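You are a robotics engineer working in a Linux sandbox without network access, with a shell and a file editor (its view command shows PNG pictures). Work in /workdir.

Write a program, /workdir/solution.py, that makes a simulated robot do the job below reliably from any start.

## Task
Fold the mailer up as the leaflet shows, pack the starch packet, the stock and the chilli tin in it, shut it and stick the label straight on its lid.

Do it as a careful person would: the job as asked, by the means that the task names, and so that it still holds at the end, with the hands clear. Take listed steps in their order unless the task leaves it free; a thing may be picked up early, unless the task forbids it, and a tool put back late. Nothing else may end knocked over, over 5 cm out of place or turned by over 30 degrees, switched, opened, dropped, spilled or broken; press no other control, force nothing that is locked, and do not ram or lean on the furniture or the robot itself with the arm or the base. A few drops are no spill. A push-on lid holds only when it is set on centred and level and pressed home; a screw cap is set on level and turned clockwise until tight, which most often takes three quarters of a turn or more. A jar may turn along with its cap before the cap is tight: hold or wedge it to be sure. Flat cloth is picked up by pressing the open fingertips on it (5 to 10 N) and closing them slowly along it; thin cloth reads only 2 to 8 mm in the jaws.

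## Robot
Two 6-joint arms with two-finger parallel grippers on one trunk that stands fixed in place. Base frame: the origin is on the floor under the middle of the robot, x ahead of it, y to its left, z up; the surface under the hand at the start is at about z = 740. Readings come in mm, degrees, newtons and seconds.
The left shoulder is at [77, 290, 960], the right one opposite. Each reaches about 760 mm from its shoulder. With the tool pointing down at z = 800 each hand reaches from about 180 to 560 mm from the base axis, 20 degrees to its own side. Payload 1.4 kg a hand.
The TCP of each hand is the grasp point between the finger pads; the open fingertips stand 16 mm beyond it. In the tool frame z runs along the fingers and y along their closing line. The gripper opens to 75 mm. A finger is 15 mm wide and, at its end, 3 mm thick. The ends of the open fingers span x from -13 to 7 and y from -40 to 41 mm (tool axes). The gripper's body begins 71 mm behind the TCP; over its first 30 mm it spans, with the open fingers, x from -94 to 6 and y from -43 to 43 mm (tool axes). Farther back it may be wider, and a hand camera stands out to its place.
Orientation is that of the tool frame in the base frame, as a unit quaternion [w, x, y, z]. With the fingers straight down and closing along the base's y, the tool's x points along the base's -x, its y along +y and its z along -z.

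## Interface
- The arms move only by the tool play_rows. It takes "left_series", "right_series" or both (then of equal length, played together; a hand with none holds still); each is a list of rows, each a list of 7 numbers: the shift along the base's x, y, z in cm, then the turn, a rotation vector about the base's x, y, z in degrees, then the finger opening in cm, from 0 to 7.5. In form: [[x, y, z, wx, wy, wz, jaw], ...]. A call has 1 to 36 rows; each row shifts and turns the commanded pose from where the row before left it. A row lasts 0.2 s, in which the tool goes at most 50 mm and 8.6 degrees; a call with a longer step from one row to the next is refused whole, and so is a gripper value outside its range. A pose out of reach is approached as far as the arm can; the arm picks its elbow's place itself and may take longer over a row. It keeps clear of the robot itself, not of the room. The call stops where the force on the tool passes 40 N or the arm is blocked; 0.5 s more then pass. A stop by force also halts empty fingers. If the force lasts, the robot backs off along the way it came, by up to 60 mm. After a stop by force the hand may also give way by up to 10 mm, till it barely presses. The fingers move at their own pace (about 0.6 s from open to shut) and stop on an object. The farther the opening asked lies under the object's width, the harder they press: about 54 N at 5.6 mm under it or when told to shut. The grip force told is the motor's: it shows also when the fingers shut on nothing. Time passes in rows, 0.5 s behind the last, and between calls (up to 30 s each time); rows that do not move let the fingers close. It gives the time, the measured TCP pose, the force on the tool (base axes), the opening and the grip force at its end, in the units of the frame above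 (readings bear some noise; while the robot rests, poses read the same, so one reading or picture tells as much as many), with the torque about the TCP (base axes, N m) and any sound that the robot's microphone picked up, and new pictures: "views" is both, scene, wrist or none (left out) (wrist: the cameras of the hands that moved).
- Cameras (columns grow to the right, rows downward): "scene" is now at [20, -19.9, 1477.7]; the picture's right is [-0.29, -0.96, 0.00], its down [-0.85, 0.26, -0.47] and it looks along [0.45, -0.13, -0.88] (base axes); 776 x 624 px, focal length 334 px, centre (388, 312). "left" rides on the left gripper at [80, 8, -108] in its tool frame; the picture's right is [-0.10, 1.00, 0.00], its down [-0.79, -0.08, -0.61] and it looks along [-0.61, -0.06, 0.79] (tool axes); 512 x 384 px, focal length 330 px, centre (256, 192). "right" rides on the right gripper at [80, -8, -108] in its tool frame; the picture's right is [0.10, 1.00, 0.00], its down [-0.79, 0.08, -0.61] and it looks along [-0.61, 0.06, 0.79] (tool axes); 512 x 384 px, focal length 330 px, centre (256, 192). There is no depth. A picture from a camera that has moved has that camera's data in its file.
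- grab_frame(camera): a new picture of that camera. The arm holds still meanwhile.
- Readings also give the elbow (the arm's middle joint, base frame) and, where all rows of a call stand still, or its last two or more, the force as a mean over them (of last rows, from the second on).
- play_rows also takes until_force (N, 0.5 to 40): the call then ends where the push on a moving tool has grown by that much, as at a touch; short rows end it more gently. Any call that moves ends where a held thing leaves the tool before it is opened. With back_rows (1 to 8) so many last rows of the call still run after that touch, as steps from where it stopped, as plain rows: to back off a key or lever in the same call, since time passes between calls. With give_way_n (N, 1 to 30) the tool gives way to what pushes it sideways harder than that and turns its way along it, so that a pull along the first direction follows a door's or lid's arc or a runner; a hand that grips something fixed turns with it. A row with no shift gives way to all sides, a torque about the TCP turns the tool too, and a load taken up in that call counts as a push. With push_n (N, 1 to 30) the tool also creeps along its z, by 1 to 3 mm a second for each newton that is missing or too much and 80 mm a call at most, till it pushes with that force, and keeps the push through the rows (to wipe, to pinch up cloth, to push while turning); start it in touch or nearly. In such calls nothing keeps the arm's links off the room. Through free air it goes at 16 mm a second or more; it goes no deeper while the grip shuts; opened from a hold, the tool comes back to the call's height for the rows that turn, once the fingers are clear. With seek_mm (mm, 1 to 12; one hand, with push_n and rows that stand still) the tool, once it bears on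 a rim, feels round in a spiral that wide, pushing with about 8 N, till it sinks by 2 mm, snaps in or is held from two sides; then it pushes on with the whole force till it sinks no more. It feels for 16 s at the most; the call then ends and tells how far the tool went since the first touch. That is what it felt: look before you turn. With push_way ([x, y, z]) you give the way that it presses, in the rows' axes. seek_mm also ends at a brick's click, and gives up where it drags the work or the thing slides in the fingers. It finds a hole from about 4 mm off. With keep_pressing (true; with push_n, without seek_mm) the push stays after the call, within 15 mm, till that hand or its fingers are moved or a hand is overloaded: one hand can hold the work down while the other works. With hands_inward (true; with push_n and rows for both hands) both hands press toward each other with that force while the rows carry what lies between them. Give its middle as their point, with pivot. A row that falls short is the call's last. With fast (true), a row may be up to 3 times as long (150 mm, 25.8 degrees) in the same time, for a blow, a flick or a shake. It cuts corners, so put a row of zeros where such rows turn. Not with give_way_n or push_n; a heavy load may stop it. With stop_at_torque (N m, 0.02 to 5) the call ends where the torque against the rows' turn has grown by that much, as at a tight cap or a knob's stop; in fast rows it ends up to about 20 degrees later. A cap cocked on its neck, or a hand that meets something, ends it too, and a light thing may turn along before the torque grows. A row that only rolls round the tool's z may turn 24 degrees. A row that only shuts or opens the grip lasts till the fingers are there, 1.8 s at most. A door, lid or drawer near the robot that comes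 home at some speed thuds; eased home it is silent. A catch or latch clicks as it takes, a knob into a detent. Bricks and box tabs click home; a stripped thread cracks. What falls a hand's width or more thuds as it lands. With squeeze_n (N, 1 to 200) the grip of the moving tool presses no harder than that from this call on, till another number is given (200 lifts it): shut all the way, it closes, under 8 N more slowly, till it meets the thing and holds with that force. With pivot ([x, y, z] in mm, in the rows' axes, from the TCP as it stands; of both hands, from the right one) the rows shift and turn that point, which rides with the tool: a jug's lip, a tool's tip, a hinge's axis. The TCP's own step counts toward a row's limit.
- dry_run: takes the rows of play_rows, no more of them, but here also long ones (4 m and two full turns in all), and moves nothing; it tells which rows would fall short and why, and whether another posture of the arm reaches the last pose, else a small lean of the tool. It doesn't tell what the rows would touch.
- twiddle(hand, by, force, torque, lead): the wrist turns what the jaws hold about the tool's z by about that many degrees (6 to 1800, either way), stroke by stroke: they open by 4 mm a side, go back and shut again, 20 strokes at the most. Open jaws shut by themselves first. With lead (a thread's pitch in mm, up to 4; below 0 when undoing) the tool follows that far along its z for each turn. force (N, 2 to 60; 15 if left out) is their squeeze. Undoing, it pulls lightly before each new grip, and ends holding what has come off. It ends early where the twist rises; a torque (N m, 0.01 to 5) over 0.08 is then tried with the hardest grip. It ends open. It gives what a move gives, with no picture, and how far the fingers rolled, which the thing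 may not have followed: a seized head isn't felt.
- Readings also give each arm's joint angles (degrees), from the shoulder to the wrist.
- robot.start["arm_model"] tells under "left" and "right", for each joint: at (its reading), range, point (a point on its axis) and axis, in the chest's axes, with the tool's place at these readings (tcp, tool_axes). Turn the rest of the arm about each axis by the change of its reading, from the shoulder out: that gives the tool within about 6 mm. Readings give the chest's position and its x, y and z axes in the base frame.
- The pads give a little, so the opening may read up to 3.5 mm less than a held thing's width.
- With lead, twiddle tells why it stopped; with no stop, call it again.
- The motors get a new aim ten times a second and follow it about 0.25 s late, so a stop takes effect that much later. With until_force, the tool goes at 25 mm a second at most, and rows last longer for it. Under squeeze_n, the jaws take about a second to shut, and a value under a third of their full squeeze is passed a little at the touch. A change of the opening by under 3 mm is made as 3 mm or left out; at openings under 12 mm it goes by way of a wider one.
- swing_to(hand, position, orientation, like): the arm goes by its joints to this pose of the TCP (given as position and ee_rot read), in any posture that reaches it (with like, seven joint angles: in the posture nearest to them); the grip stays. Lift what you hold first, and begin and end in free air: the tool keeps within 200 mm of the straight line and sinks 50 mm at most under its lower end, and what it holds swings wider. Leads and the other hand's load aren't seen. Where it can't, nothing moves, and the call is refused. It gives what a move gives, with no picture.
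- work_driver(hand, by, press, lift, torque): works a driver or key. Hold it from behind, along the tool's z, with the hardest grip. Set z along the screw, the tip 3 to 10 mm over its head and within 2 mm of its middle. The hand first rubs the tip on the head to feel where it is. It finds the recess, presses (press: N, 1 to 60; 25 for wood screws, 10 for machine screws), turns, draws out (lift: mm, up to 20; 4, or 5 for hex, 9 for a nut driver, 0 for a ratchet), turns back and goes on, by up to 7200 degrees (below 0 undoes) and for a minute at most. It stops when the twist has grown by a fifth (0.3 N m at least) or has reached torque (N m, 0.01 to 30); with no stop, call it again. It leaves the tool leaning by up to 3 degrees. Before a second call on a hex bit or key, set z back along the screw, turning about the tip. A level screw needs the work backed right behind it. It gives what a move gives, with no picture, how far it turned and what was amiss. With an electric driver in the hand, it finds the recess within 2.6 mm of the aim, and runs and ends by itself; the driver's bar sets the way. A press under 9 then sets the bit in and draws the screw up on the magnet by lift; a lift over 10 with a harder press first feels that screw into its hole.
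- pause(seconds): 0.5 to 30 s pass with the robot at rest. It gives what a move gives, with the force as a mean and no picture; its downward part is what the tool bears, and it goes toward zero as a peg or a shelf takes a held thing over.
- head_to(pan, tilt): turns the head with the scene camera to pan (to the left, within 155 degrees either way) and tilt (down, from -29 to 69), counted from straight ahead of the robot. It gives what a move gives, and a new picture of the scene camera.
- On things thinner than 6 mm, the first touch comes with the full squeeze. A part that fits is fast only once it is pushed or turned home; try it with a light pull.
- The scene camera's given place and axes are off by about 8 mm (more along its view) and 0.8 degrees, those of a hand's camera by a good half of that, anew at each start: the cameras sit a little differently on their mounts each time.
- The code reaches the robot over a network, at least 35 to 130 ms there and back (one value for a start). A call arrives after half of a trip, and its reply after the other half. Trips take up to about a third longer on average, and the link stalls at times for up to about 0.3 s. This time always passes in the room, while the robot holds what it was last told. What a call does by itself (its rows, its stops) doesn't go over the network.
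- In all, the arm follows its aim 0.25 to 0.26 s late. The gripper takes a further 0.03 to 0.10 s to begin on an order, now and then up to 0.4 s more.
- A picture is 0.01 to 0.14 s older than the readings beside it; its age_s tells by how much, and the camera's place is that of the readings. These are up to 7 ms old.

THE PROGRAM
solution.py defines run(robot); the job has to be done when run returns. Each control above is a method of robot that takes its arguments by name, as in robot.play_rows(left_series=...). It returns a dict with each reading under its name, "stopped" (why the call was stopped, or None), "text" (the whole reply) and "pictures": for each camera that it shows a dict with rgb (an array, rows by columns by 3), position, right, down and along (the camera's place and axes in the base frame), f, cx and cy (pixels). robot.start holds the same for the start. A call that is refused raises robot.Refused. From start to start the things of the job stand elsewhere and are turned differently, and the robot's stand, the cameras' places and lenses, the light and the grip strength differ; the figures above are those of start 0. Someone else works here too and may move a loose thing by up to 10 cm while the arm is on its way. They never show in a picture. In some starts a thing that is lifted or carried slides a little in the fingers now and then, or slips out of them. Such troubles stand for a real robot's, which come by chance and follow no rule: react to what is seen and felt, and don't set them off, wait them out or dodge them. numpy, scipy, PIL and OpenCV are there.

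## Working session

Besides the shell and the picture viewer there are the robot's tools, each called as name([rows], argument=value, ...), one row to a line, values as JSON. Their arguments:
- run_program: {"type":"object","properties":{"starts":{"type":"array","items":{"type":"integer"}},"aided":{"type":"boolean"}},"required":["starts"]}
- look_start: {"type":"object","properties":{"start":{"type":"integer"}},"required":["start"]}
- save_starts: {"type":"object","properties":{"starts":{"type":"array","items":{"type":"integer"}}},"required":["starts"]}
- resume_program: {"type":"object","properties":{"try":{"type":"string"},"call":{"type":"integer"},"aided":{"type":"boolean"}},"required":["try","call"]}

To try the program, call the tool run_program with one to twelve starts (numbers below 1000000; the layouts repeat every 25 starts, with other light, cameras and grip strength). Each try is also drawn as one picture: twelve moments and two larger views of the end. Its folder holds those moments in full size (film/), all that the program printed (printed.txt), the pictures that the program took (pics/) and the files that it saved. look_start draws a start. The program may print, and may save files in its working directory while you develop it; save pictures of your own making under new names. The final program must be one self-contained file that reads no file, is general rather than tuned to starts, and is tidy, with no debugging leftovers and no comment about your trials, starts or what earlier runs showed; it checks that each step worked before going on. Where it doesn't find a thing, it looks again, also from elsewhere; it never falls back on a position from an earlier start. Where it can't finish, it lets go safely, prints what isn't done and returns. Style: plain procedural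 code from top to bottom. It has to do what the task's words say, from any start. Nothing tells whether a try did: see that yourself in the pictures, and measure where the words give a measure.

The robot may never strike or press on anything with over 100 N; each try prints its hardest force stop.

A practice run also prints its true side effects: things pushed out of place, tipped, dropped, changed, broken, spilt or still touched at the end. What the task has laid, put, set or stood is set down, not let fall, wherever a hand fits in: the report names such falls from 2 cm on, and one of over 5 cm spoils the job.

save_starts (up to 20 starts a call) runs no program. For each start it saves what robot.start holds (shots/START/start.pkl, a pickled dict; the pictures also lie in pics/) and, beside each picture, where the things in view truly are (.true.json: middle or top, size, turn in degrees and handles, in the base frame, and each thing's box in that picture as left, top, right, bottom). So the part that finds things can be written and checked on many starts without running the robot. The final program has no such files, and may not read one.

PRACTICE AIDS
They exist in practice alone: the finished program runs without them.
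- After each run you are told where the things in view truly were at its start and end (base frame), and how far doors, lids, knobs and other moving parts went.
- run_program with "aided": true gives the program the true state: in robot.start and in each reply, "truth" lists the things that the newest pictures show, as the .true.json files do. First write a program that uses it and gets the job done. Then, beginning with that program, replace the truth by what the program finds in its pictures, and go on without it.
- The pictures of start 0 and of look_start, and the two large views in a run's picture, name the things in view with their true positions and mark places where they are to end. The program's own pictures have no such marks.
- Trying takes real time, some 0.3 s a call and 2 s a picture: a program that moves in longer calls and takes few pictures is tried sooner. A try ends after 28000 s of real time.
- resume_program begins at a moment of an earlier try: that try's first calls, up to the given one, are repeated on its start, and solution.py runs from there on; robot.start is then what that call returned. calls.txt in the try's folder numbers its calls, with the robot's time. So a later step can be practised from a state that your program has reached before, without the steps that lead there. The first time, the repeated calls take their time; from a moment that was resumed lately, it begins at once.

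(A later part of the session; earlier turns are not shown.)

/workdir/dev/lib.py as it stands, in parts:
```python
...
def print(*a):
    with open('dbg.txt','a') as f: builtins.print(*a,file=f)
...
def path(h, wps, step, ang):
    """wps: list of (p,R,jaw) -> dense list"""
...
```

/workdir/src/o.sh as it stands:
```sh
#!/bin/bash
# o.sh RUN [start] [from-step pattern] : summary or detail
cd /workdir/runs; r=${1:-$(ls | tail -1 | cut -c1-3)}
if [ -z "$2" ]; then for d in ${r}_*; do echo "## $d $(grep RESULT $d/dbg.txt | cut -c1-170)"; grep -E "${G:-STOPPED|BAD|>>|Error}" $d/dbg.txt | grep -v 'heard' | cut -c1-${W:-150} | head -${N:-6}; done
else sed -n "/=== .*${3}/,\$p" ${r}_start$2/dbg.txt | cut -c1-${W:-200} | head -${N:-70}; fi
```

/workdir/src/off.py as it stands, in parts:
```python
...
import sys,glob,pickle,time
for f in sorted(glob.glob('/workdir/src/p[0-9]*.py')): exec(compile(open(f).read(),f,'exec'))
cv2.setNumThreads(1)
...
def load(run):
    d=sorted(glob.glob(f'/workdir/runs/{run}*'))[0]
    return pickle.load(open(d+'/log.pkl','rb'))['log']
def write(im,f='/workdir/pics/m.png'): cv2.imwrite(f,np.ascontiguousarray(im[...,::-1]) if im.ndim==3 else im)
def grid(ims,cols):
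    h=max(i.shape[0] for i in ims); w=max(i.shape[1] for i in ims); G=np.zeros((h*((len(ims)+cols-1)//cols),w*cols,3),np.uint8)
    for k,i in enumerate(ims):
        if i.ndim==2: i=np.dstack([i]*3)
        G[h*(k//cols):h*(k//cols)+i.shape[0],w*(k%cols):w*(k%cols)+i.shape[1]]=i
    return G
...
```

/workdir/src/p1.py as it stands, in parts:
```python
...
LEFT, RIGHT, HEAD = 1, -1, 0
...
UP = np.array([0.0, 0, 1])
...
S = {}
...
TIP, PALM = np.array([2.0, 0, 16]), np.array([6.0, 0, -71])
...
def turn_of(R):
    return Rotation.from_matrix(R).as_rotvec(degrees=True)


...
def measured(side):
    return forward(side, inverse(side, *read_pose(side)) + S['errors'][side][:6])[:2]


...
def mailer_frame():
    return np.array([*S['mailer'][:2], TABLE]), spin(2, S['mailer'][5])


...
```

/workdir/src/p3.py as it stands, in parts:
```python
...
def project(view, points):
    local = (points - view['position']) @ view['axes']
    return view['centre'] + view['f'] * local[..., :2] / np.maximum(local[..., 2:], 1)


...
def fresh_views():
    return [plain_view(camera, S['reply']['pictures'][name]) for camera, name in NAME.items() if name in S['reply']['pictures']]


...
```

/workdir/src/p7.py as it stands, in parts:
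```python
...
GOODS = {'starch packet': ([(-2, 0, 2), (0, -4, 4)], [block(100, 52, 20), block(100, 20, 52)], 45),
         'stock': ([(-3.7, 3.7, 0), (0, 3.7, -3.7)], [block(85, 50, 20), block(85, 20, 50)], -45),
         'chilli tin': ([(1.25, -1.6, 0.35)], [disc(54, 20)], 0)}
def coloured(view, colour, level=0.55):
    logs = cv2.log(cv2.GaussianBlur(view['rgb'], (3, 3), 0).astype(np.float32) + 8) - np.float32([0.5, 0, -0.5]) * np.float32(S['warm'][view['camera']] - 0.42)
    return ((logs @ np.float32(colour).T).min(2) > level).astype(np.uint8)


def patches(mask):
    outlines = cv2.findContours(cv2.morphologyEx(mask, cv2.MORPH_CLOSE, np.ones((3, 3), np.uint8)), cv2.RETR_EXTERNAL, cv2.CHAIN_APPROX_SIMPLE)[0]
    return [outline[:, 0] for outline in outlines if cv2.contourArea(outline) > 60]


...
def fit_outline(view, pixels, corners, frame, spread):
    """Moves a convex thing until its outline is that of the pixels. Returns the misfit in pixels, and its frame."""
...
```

resume_program(try="066_start7", call=175, aided=true)

```text
start 7: the program ran to its end; ended at 706 s after 83 calls; force stops 0; side effects: none; picture: runs/074_start7/film.png
truly, at the start (base frame, mm): mailer middle [407.0, 20.0, 741.0], turned -102.0 degrees; starch packet middle [406.0, 382.0, 754.0], turned -80.0 degrees; mailer inside top [410.0, 19.0, 743.0], turned -102.0 degrees; stock middle [495.0, 393.0, 754.0], turned -80.0 degrees; chilli tin middle [316.0, 370.0, 754.0], turned -83.0 degrees; label middle [415.0, -372.0, 815.0], turned -76.0 degrees; mailer left front ear middle [341.0, 175.0, 741.0], turned to -0.0 degrees (shut 90.0, open 0.0); label feeder middle [450.0, -363.0, 777.0], turned -76.0 degrees; mailer left wall top middle [447.0, 205.0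, 741.0], turned to 0.0 degrees (shut 90.0, open 0.0); mailer left inner wall middle [455.0, 244.0, 741.0], turned to 0.0 degrees (shut 90.0, open 0.0); mailer left outer wall middle [439.0, 166.0, 741.0], turned to 0.0 degrees (shut 90.0, open 0.0); white goods tray middle [403.0, 381.0, 747.0], turned -83.0 degrees; mailer right inner wall middle [358.0, -204.0, 741.0], turned to 0.0 degrees (shut 90.0, open 0.0); mailer front wall middle [311.0, 41.0, 741.0], turned to 0.0 degrees (shut 90.0, open 0.0); mailer right wall top middle [366.0, -166.0, 741.0], turned to 0.0 degrees (shut 90.0, open 0.0); mailer left back ear middle [530.0, 134.0, 741.0], turned to 0.0 degrees (shut 90.0, open 0.0)
truly, at the end (base frame, mm): starch packet middle [405.0, 70.0, 753.0], turned -176.0 degrees; stock middle [414.0, -64.0, 753.0], turned -168.0 degrees; label middle [415.0, -372.0, 815.0], turned -76.0 degrees; mailer right wall top middle [421.0, -103.0, 815.0], turned to 89.3 degrees (shut 90.0, open 0.0); mailer left wall top middle [392.0, 115.0, 815.0], turned to 86.2 degrees (shut 90.0, open 0.0); mailer right lid wing middle [415.0, -89.0, 799.0], turned to 104.8 degrees (shut 90.0, open 0.0); mailer left lid wing middle [390.0, 100.0, 799.0], turned to 104.9 degrees (shut 90.0, open 0.0); mailer right front ear middle [387.0, -108.0, 777.0], turned to 89.6 degrees (shut 90.0, open 0.0); mailer left front ear middle [357.0, 111.0, 777.0], turned to 89.6 degrees (shut 90.0, open 0.0); mailer right outer wall middle [421.0, -106.0, 778.0], turned to 89.6 degrees (shut 90.0, open 0.0); mailer left outer wall middle [391.0, 119.0, 778.0], turned to 89.6 degrees (shut 90.0, open 0.0); mailer left inner wall middle [392.0, 112.0, 779.0], turned to 93.2 degrees (shut 90.0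, open 0.0); label feeder middle [450.0, -363.0, 777.0], turned -76.0 degrees; mailer lid middle [408.0, 6.0, 825.0], turned to 79.0 degrees (shut 90.0, open 0.0); mailer tuck flap middle [349.0, -2.0, 803.0], turned to 98.7 degrees (shut 90.0, open 0.0); white goods tray middle [403.0, 381.0, 747.0], turned -83.0 degrees
truly, parts that move: mailer left front ear turns from 90 (shut) to 0 (open) degrees: -0 at the start, -0 to 89.6 on the way, 89.6 at the end; mailer left wall top turns from 90 (shut) to 0 (open) degrees: 0 at the start, 0 to 87.2 on the way, 86.2 at the end; mailer left inner wall turns from 90 (shut) to 0 (open) degrees: 0 at the start, 0 to 93.2 on the way, 93.2 at the end; mailer left outer wall turns from 90 (shut) to 0 (open) degrees: 0 at the start, 0 to 89.6 on the way, 89.6 at the end; mailer right inner wall turns from 90 (shut) to 0 (open) degrees: 0 at the start, 0 to 90.1 on the way, 90.1 at the end; mailer front wall turns from 90 (shut) to 0 (open) degrees: 0 at the start, 0 to 89.6 on the way, 89.1 at the end; mailer right wall top turns from 90 (shut) to 0 (open) degrees: 0 at the start, 0 to 90.7 on the way, 89.3 at the end; mailer left back ear turns from 90 (shut) to 0 (open) degrees: 0 at the start, 0 to 89.6 on the way, 89.6 at the end
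FAILED shut the lid: Trouble('the lid does not stay shut')
```

```bash
cd /workdir && N=130 W=150 src/o.sh 074 7 "pack the starch"
```

```text
=== pack the starch packet: call 175 t=460.4
#176 pack:1180 L[-36 290 151]e[1 0 1]F[3 -2 1]w72 R[-51 -216 181]e[-1 2 1]F[3 1 0]w50 M[0 0 0] FW=89 BW=90 LID=-7 LFE=90 LBE=90 LO=90 LT=87 LI=92 RFE=
#177 close_in/seek:1136 L[-141 499 239]e[0 1 -1]F[-4 -3 -2]w72 M[0 0 0]
#178 pack/close_in:1148 L[39 330 84]e[-1 -1 0]F[0 0 2]w72 M[0 0 0]
#179 pack:1183 L[35 359 28]e[0 -1 2]F[-1 -1 1]w72 M[0 0 0]
#180 pack:1184 L[33 369 8]e[-1 0 0]F[1 0 1]w72 M[0 0 0]
#181 pack:1186 L[32 369 8]e[-2 0 0]F[-1 0 1]w51 M[0 0 0]
#182 pack:1188 L[33 369 38]e[0 1 0]F[0 0 -3]w51 M[0 0 0] sta[36 368 44 9 0]
#183 pack:1190 L[-32 47 100]e[-2 3 -3]F[-3 4 -1]w51 M[0 0 0] sta[-31 48 105 -90 1]
   see q=0.74 at [371.   4.   0.] err[0.6 1.5 0.5] LT+7 0.5s
#184 pack:1199 L[9 47 33]e[-1 1 1]F[0 -1 0]w51 M[-1 -1 -1] sta[10 46 38 -90 1]
#185 pack:1200 L[7 48 8]e[-2 1 1]F[0 0 4]w51 M[0 -1 -1] sta[8 47 13 -90 0]
#186 pack:1203 L[12 44 68]e[2 -2 3]F[0 0 -2]w60 M[0 -1 -1]
#187 pack:1205 L[3 0 15]e[3 -1 3]F[-2 2 0]w20 M[0 -1 -1]
#188 pack:1206 L[1 19 18]e[2 -3 4]F[-2 2 1]w3.8 R[-54 -220 181]e[-2 2 1]F[2 0 0]w50 M[1 3 -1] sta[9 63 13 266 0]
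#189 pack:1207 L[-39 209 165]e[4 -4 5]F[2 -2 1]w60 M[1 3 -1]
#190 pack/look:629 L[-51 210 184]e[3 -2 4]F[-2 0 -1]w49 R[-48 -218 180]e[1 0 0]F[-2 -1 -1]w50 M[1 3 -1]
   see q=0.78 at [374.   8.  -0.] err[ 0.9  1.2 -0.2] LT+7 0.9s
=== pack the stock: call 190 t=501.6
#191 pack:1180 L[-33 291 153]e[0 0 3]F[3 0 1]w72 M[-1 -1 0]
#192 close_in/seek:1136 L[-143 494 239]e[1 1 -1]F[-2 0 -1]w72 M[-1 -1 0]
#193 pack/close_in:1148 L[126 336 86]e[1 -2 1]F[0 0 1]w72 M[-1 -1 0]
#194 pack:1183 L[120 369 27]e[-2 1 1]F[2 0 0]w72 M[-1 -1 0]
#195 pack:1184 L[120 376 8]e[-1 0 0]F[0 -1 2]w72 M[-1 -1 0]
#196 pack:1186 L[118 378 6]e[-3 2 -2]F[1 0 1]w50 M[-1 -1 0]
#197 pack:1188 L[118 377 34]e[-3 1 -4]F[-2 0 -1]w50 M[-1 -1 0] sto[121 374 41 9 0]
#198 pack:1190 L[-33 -42 101]e[-4 1 -2]F[-3 4 -1]w50 M[-1 -1 0] sto[-36 -42 106 -89 1]
   see q=0.69 at [372.   7.  -0.] err[-0.4  0.8 -0.2] LT+7 0.5s
#199 pack:1199 L[1 -44 30]e[1 1 0]F[0 0 1]w50 M[0 -1 0] sto[-2 -44 36 -90 1]
#200 pack:1200 L[1 -43 7]e[1 1 1]F[1 -1 6]w50 M[0 -1 0] sto[-1 -44 13 -90 1]
#201 pack:1203 L[2 -44 65]e[3 0 0]F[-2 2 -1]w58 M[0 -1 0]
#202 pack:1205 L[1 2 14]e[2 1 2]F[-2 1 2]w22 M[0 -1 0]
#203 pack:1206 L[2 -24 14]e[2 0 0]F[2 -4 -2]w4.9 M[0 -1 0] sto[1 -70 13 -85 0]
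#204 pack:1207 L[-39 215 163]e[1 0 3]F[-2 -1 -1]w60 M[0 -1 0]
#205 pack/look:629 L[-49 215 181]e[1 -1 1]F[-4 0 -1]w50 R[-51 -215 179]e[0 -1 -1]F[2 0 1]w50 M[0 -1 0]
   see q=0.75 at [374.   7.  -0.] err[ 1.   0.4 -0.2] LT+7 0.6s
=== pack the chilli tin: call 205 t=543.5
#206 pack:1180 L[-31 291 152]e[2 1 2]F[2 0 1]w72 M[-1 0 0]
#207 close_in/seek:1136 L[-144 493 240]e[-1 0 0]F[-3 -2 -2]w72 M[-1 0 0]
#208 pack/close_in:1148 L[-76 388 85]e[1 1 1]F[1 0 2]w72 M[-1 0 0]
#209 pack:1183 L[-63 360 26]e[1 -2 0]F[0 -1 2]w72 M[-1 0 0]
#210 pack:1184 L[-60 353 7]e[0 -1 -1]F[0 1 2]w72 M[-1 0 0]
#211 pack:1186 L[-62 352 5]e[-2 -2 -3]F[0 1 0]w52 M[-1 0 0]
#212 pack:1188 L[-59 354 37]e[1 0 -1]F[1 0 -2]w52 M[-1 0 0] chi[-57 354 46 6 0]
#213 pack:1190 L[-29 2 103]e[0 1 0]F[-2 5 0]w52 M[-1 0 0] chi[-31 2 110 65 1]
   see q=0.65 at [376.   7.  -0.] err[3.3 0.  0. ] LT+8 0.7s
#214 pack:1199 L[3 0 29]e[0 0 -1]F[0 0 1]w52 M[-3 0 0] chi[1 -1 36 65 1]
#215 pack:1200 L[4 -1 6]e[0 -1 0]F[0 0 5]w52 M[-3 0 0] chi[2 -1 13 65 1]
#216 pack:1203 L[4 -2 64]e[0 -2 -1]F[0 0 -2]w62 M[-3 0 0]
#217 pack:1207 L[-37 215 159]e[0 0 -1]F[3 -3 1]w59 M[-3 0 0]
#218 pack/look:629 L[-45 215 179]e[2 0 -1]F[-2 0 0]w49 R[-48 -215 182]e[-2 0 2]F[-3 -1 0]w50 M[-3 0 0]
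   see q=0.76 at [375.   6.  -0.] err[ 1.8 -0.1 -0.2] LT+7 0.9s
=== fold the wings: call 218 t=577.8
#219 hold_lid/hold_side_wall:978 R[-9 -111 109]e[0 -1 -1]F[0 0 1]w46 M[-2 0 0]
#220 hold_lid/hold_side_wall:979 R[-9 -110 39]e[0 -1 -1]F[-1 0 2]w8.8 M[-2 0 0] RO=90 RT=90 RI=90
#221 hold_side_wall/hold:707 R[-11 -110 36]e[-2 -1 -4]F[2 2 15]w8.8 M[-2 0 0]
#222 hold_lid/carry:758 L[-42 220 179]e[2 0 -1]F[-1 0 1]w49 R[-8 -111 39]e[1 0 -1]F[-1 -1 -1]w8.8 M[-5 -5 0] RO=90 sta[9 63 13 267 0] sto[1 -70 13 -85
#223 hold_lid/hold:707 R[-10 -111 37]e[-1 0 -3]F[3 2 13]w8.8 M[0 2 0]
#224 hold_lid/look:629 L[-50 212 181]e[0 -2 1]F[2 0 0]w49 M[0 2 0]
   see q=0.73 at [371.   1.   0.] err[ 1.6 -0.8  0.2] RBE-5 0.7s
#225 hold_lid/squeeze_wing:1224 L[128 199 162]e[-1 0 -2]F[-2 0 -1]w60 M[-2 1 0]
#226 hold_lid/squeeze_wing:1225 L[126 143 130]e[0 1 -1]F[3 2 -1]w60 M[-2 1 0]
#227 hold_lid/squeeze_wing:1227 L[63 76 140]e[3 -1 1]F[4 3 -3]w46 M[-2 1 0] LW=133
#228 hold_lid/squeeze_wing:1230 L[68 66 140]e[0 2 2]F[-2 2 2]w7.0 M[-2 0 0] LT=87 LW=172
#229 hold_lid/let_go:738 R[-37 -108 106]e[1 0 2]F[3 1 -1]w40 M[-1 -2 1] RT=90 sto[2 -69 13 -85 0] chi[2 -1 13 66 0]
#230 fold_right_wing/hold_lid:1247 R[-40 -108 115]e[0 -1 1]F[0 0 -3]w40 M[-1 -2 2]
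#231 hold_lid/look:629 R[-54 -211 180]e[3 0 0]F[-2 0 -2]w51 M[0 -2 2] LI=93 sta[8 63 13 267 0]
   see q=0.77 at [372.  -0.   2.] err[ 0.4  1.3 -0.1] LT+7 0.8s
#232 fold_right_wing/squeeze_wing:1224 R[126 -198 163]e[-2 0 0]F[-5 1 2]w60 M[0 -2 0]
#233 fold_right_wing/squeeze_wing:1225 R[123 -142 130]e[-1 0 -1]F[5 -2 -2]w60 M[0 -2 0]
#234 fold_right_wing/squeeze_wing:1227 R[62 -76 140]e[2 -1 1]F[1 -1 -1]w46 M[0 -2 0] RW=134
#235 fold_right_wing/squeeze_wing:1230 R[66 -65 139]e[0 -2 1]F[-2 -1 1]w6.6 M[2 -1 0] RW=172 sto[1 -69 13 -85 0] chi[2 -1 13 66 0]
#236 fold_right_wing:1257 M[2 0 0]
#237 fold_right_wing:1258 R[49 -207 194]e[2 1 3]F[-5 2 0]w70 M[2 -1 0] RW=103
#238 fold_right_wing:1259 R[-23 -279 192]e[0 0 2]F[4 -1 0]w61 M[3 -1 0] sta[7 63 13 -93 0]
#239 fold_right_wing/look:629 R[-52 -214 181]e[1 0 1]F[3 0 1]w49 M[3 -1 0]
   see q=0.75 at [375.  -1.   2.] err[-0.1  0.3  0.5] LBE-5 LT+8 2.0s
=== bend the tuck flap: call 239 t=643.9
#240 bend_tuck:1272 R[98 -122 293]e[11 3 1]F[4 0 2]w49 M[0 -1 1]
#241 bend_tuck:1273 R[79 -57 217]e[-3 -4 -4]F[3 0 2]w2.1 M[-2 -1 0] sta[8 63 13 266 0]
#242 bend_tuck:1275 R[47 -59 203]e[-5 -9 4]F[0 -2 2]w2.1 M[-2 -3 -1] LID=-5 TK=82 sto[1 -70 13 -85 0] chi[1 -2 13 66 0]
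#243 bend_tuck:1276 R[58 -57 214]e[-5 -8 -1]F[-3 -2 1]w2.1 M[-3 -4 -1] TK=43
#244 bend_tuck/let_go:738 R[15 -109 259]e[-10 -2 1]F[2 0 1]w44 M[-2 -4 0] TK=40 sta[8 63 13 266 0]
#245 bend_tuck:1278 R[1 -131 273]e[-10 -2 0]F[2 1 -1]w44 M[-2 -4 0]
   see q=0.74 at [374.  -6.   2.] err[ 1.5 -0.4  0.4] TK+7 LBE-6 LT+7 1.7s
=== shut the lid: call 245 t=665.2
#246 shut_lid:1311 L[9 68 118]e[-5 -1 2]F[1 -1 6]w6.6 R[2 -199 279]e[0 0 -1]F[-3 1 -2]w70 M[-1 -1 0] LID=45 sta[7 64 13 -93 0]
   see q=0.62 at [375.  -2.   2.] err[1.6 4.1 0.5] TK+7 LT+6 0.9s
#247 shut_lid:1314 R[-34 -39 201]e[-2 -2 0]F[0 -1 1]w70 M[-2 -3 0]
#248 shut_lid:1315 L[6 67 115]e[-2 -1 -1]F[0 -1 6]w6.6 R[-22 -40 135]e[2 -3 2]F[-2 1 3]w59 M[6 -2 2] LID=49 TK=100 sta[7 63 13 -93 0] sto[0 -69 13 -85
   see q=0.54 at [386.  -3.   4.] err[4.4 1.4 0. ] LT+6 0.8s
#249 shut_lid:1317 R[-25 -37 128]e[-9 3 3]F[-1 0 2]w39 M[3 0 2] TK=112 LT=86 sta[8 63 13 -94 0] sto[-3 -70 13 -86 0] chi[-1 -2 13 65 0]
   STOPPED stopped in row 6 (right hand): the held thing left the tool; the commanded pose is now the measured one
#250 shut_lid:1317 L[6 67 114]e[2 1 -2]F[1 -1 6]w6.6 R[-24 -38 125]e[-7 2 -1]F[-6 -3 6]w39 M[3 0 2]
   see q=0.54 at [390.  -0.   6.] err[ 1.   2.8 -0. ] LT+7 RI+5 1.0s
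#251 shut_lid:1322 L[-31 154 153]e[-3 0 0]F[0 -2 -2]w44 R[-26 -38 123]e[-7 2 -3]F[-5 -1 5]w39 M[2 -3 0] LID=52 LW=103 sto[-2 -70 13 -85 0] chi[-1 -2 1
   VISION BAD q=0.59 at [393.  -2.   6.] err[1.6 1.3 0.4] LO+6 LT+8 LW+13 RI+5 0.8s
#252 shut_lid:1324 L[-37 156 153]e[-2 0 -1]F[-1 0 0]w44 R[-33 -37 112]e[11 2 18]F[-1 -1 0]w36 M[9 0 1] LID=61 sta[7 64 13 -93 0] sto[-2 -71 13 -85 0] 
   STOPPED stopped in row 4 (right hand): the held thing left the tool; the commanded pose is now the measured one
#253 shut_lid:1324 L[-32 158 155]e[0 0 2]F[1 -1 0]w44 R[-46 -36 92]e[-1 0 -2]F[2 1 3]w37 M[9 -1 2] LID=74 TK=102
#254 shut_lid:1325 R[-69 -39 100]e[0 -3 -4]F[-4 -2 1]w72 M[7 -2 1] LI=93 sto[-3 -70 13 -86 0]
   see q=0.56 at [399.  -4.   7.] err[ 0.4  0.6 -0.1] LW-8 1.2s
#255 shut_lid:1328 R[-69 -38 99]e[-4 1 18]F[0 -2 11]w72 M[0 -1 0] LID=79 TK=99
#256 shut_lid:1329 R[-65 -39 140]e[1 0 0]F[0 0 -2]w72 M[0 -1 0]
#257 shut_lid/look:629 L[-49 217 181]e[0 1 1]F[0 1 -1]w50 R[-50 -217 179]e[0 -3 -1]F[-1 0 0]w49 M[0 -1 0]
   VISION BAD q=0.64 at [400.  -5.   7.] err[ 1.5 -0.4 -0.3] TK+20 LFE-5 LO+8 LW-10 RO+10 2.2s

#258 <module>:74 L[-49 217 181]e[0 1 1]F[-1 0 0]w50 R[-50 -217 179]e[0 -3 -1]F[0 0 0]w49 M[0 0 0]
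RESULT FAILED shut the lid: Trouble('the lid does not stay shut')
```

```bash
cd /workdir; python3 src/m.py 074_start7 246,248,250,251,254,257 lrs 6 0.55
```

```text
(no output)
```

View /workdir/pics/m.png

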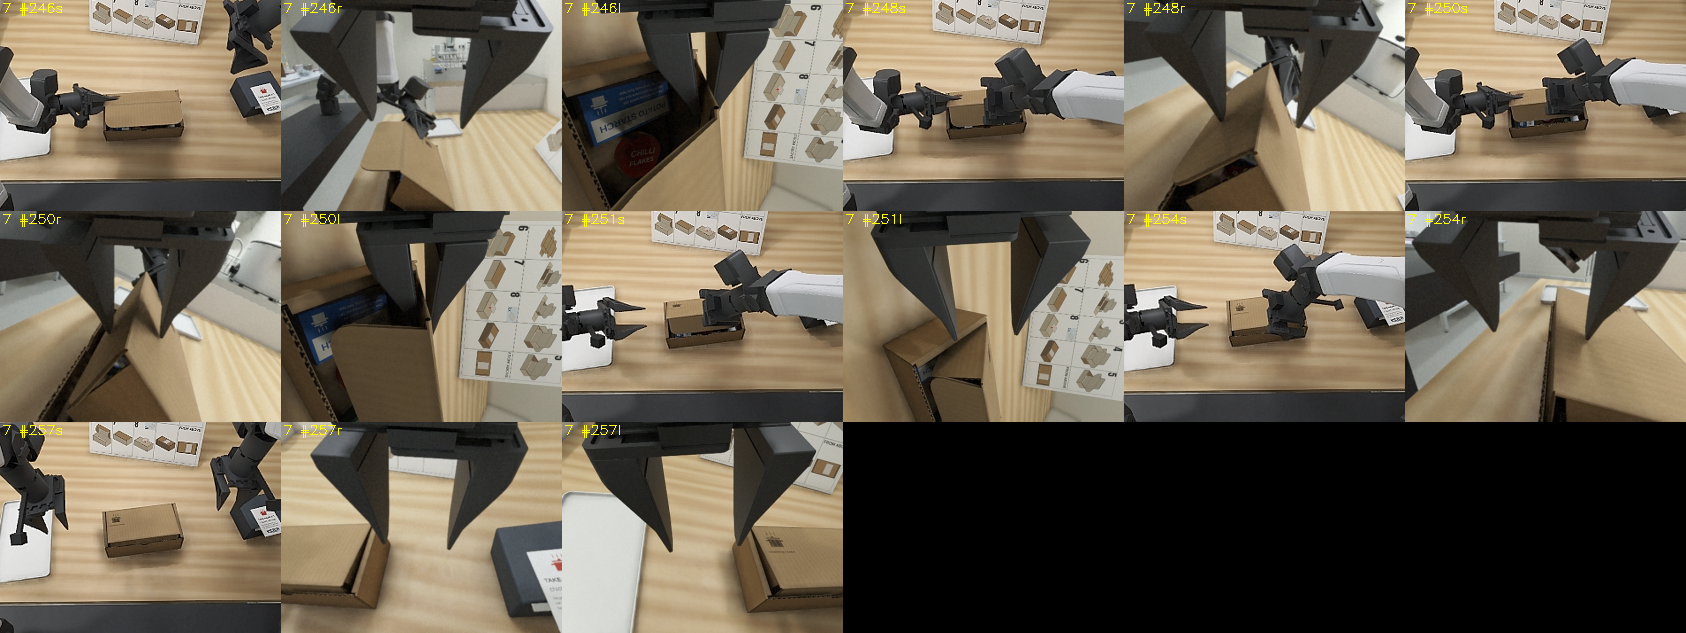

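View /workdir/runs/074_start7/film.png

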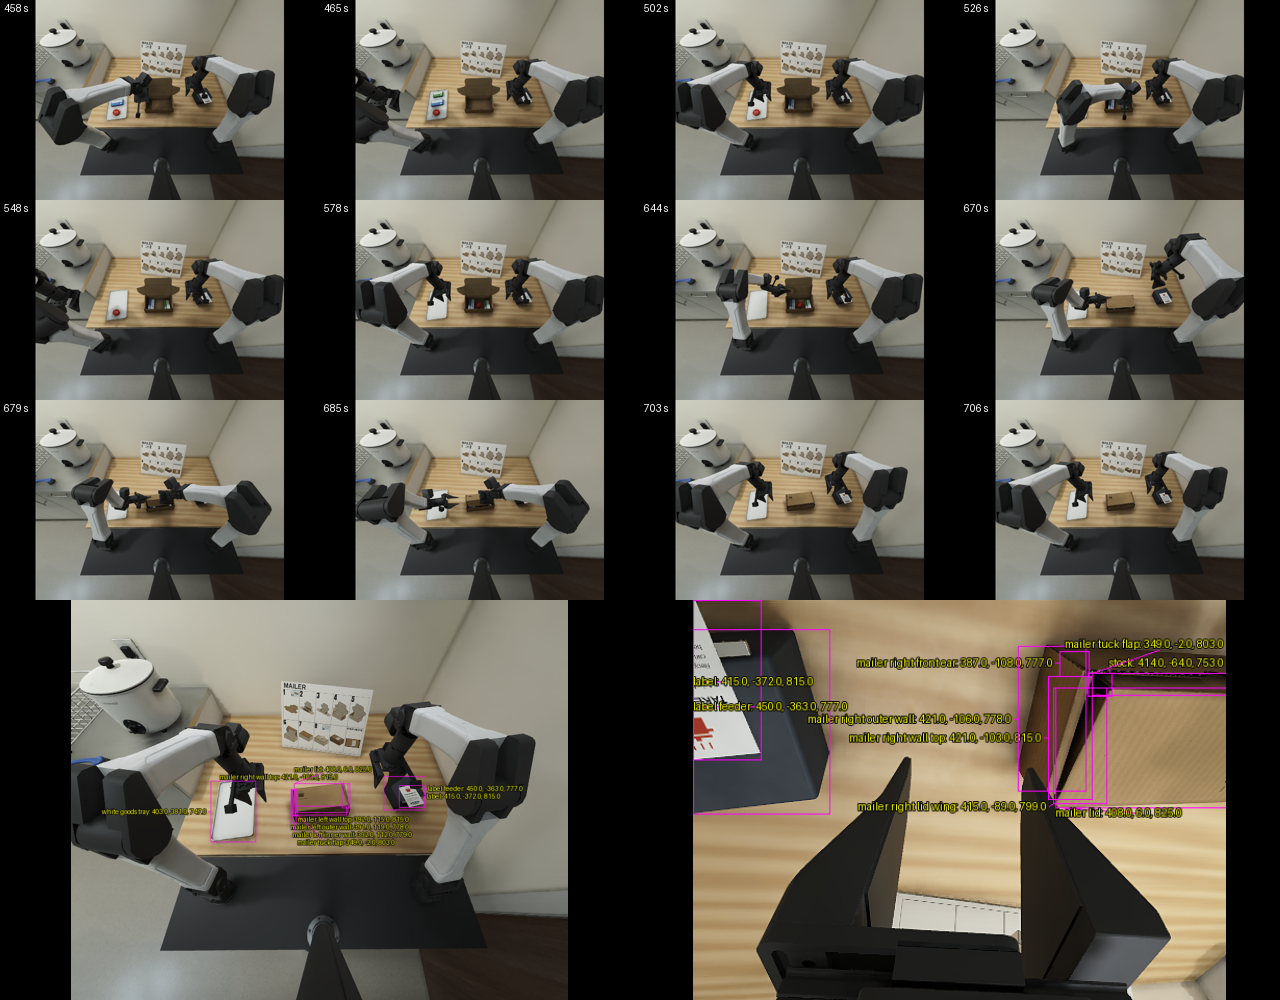

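```bash
cd /workdir && python3 - <<'E'
import json,glob,pickle
f=glob.glob('shots/7/pics/*scene.true.json')[0]; d=json.load(open(f))
d=d if isinstance(d,list) else d.get('things',d)
for t in d:
    if t['name'] in('mailer','mailer inside','mailer tuck flap','mailer left lid wing'): print(t)
D=pickle.load(open('runs/074_start7/log.pkl','rb'))
for t in D['log'][-1]['r']['truth']:
    if any(k in t['name'] for k in ('wing','tuck','stock','starch','inside')): print(t)
E
ls pics | head -40
```

```text
{'name': 'mailer', 'centre': [407.0, 20.0, 741.0], 'size': [226.0, 123.0, 3.0], 'yaw': -102.0, 'tilt': 0, 'foot_top_z': [740.0, 743.0], 'box': [343, 291, 430, 344]}
{'name': 'mailer inside', 'top': [410.0, 19.0, 743.0], 'size': [182.0, 96.0], 'yaw': -102.0}
{'name': 'starch packet', 'centre': [405.0, 70.0, 753.0], 'size': [100.0, 52.0, 20.0], 'yaw': -176.0, 'tilt': 0, 'foot_top_z': [743.0, 763.0]}
{'name': 'stock', 'centre': [414.0, -64.0, 753.0], 'size': [85.0, 50.0, 20.0], 'yaw': -168.0, 'tilt': 0, 'foot_top_z': [743.0, 763.0]}
{'name': 'mailer right lid wing', 'centre': [415.0, -89.0, 799.0], 'handles': [[398.0, -83.0, 774.0]], 'moves': 'turns', 'axis': [0.98, 0.13, -0.18], 'pivot': [423.0, -95.0, 825.0], 'now': 104.8, 'shut_open': [90.0, 0.0]}
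{'name': 'mailer left lid wing', 'centre': [390.0, 100.0, 799.0], 'handles': [[375.0, 90.0, 774.0]], 'moves': 'turns', 'axis': [-0.98, -0.13, 0.18], 'pivot': [396.0, 108.0, 825.0], 'now': 104.9, 'shut_open': [90.0, 0.0]}
{'name': 'mailer tuck flap', 'centre': [349.0, -2.0, 803.0], 'handles': [[348.0, -2.0, 778.0]], 'moves': 'turns', 'axis': [0.13, -0.99, 0.0], 'pivot': [350.0, -1.0, 836.0], 'now': 98.7, 'shut_open': [90.0, 0.0]}
lay.png
m.png
m2.png
```

```bash
cd /workdir; cat > /tmp/g2.py <<'E'
import sys; sys.path.insert(0,'/workdir/src')
from off import *
D=pickle.load(open('/workdir/runs/074_start7/log.pkl','rb')); S.update(D['S']); ims=[]
for l in D['log']:
    if l['n'] in (183,198,213):
        name=list(GOODS)[(183,198,213).index(l['n'])]
        S['reply']=l['r']; S['aim']=l['aim']; S['mailer']=l['observe']['x']; colour,shapes=GOODS[name][:2]; corners=shapes[0]
        view,(p,R)=fresh_views()[1],measured(LEFT); expected=p+R@TIP-4*UP,mailer_frame()[1]
        m=coloured(view,colour); im=view['rgb'].copy(); im[m>0]=im[m>0]//2+[120,120,0]
        for q in project(view,expected[0]+corners@expected[1].T): cv2.circle(im,tuple(q.round().astype(int)),2,(0,255,255),-1)
        for pixels in patches(m):
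            mis,fr=fit_outline(view,pixels,corners,expected,[15,2,8,3,15,3]); print(name,round(mis,1),expected[1].T@(fr[0]-expected[0]),turn_of(expected[1].T@fr[1]))
            if mis<8:
              for q in project(view,fr[0]+corners@fr[1].T): cv2.circle(im,tuple(q.round().astype(int)),2,(255,0,255),-1)
        ims.append(im[::-1,::-1])
write(grid(ims,3))
E
python3 /tmp/g2.py
```

```text
starch packet 1.2 [-34.    4.1  -1.3] [ 4.3 57.2  4.2]
starch packet 44.0 [-171.   197.2  440.1] [-41.2 -81.3  -5.7]
```

View /workdir/pics/m.png

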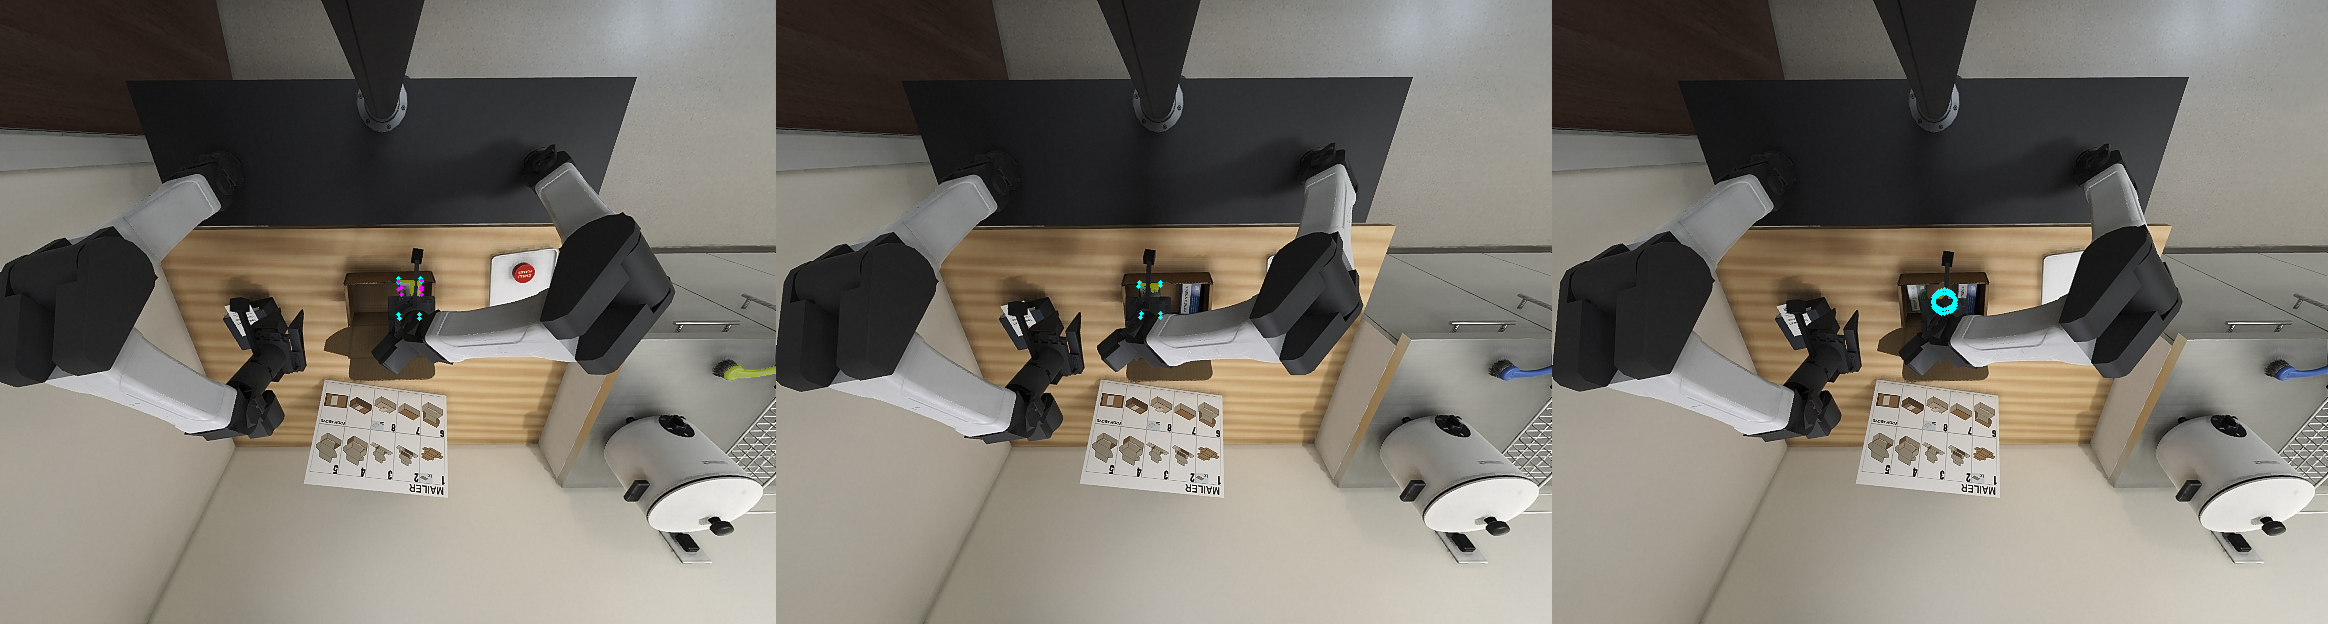

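```bash
cd /workdir && sed -i 's/fresh_views()\[1\]/fresh_views()[0]/' /tmp/g2.py && python3 /tmp/g2.py
```

```text
starch packet 1.4 [ 3.3  1.2 -1.9] [ 1.4 -0.2  0.4]
stock 1.1 [ 2.3 -0.  -1.4] [0.8 0.2 1.6]
chilli tin 1.2 [-1.3  0.9  1. ] [2.4 1.  0.1]
```

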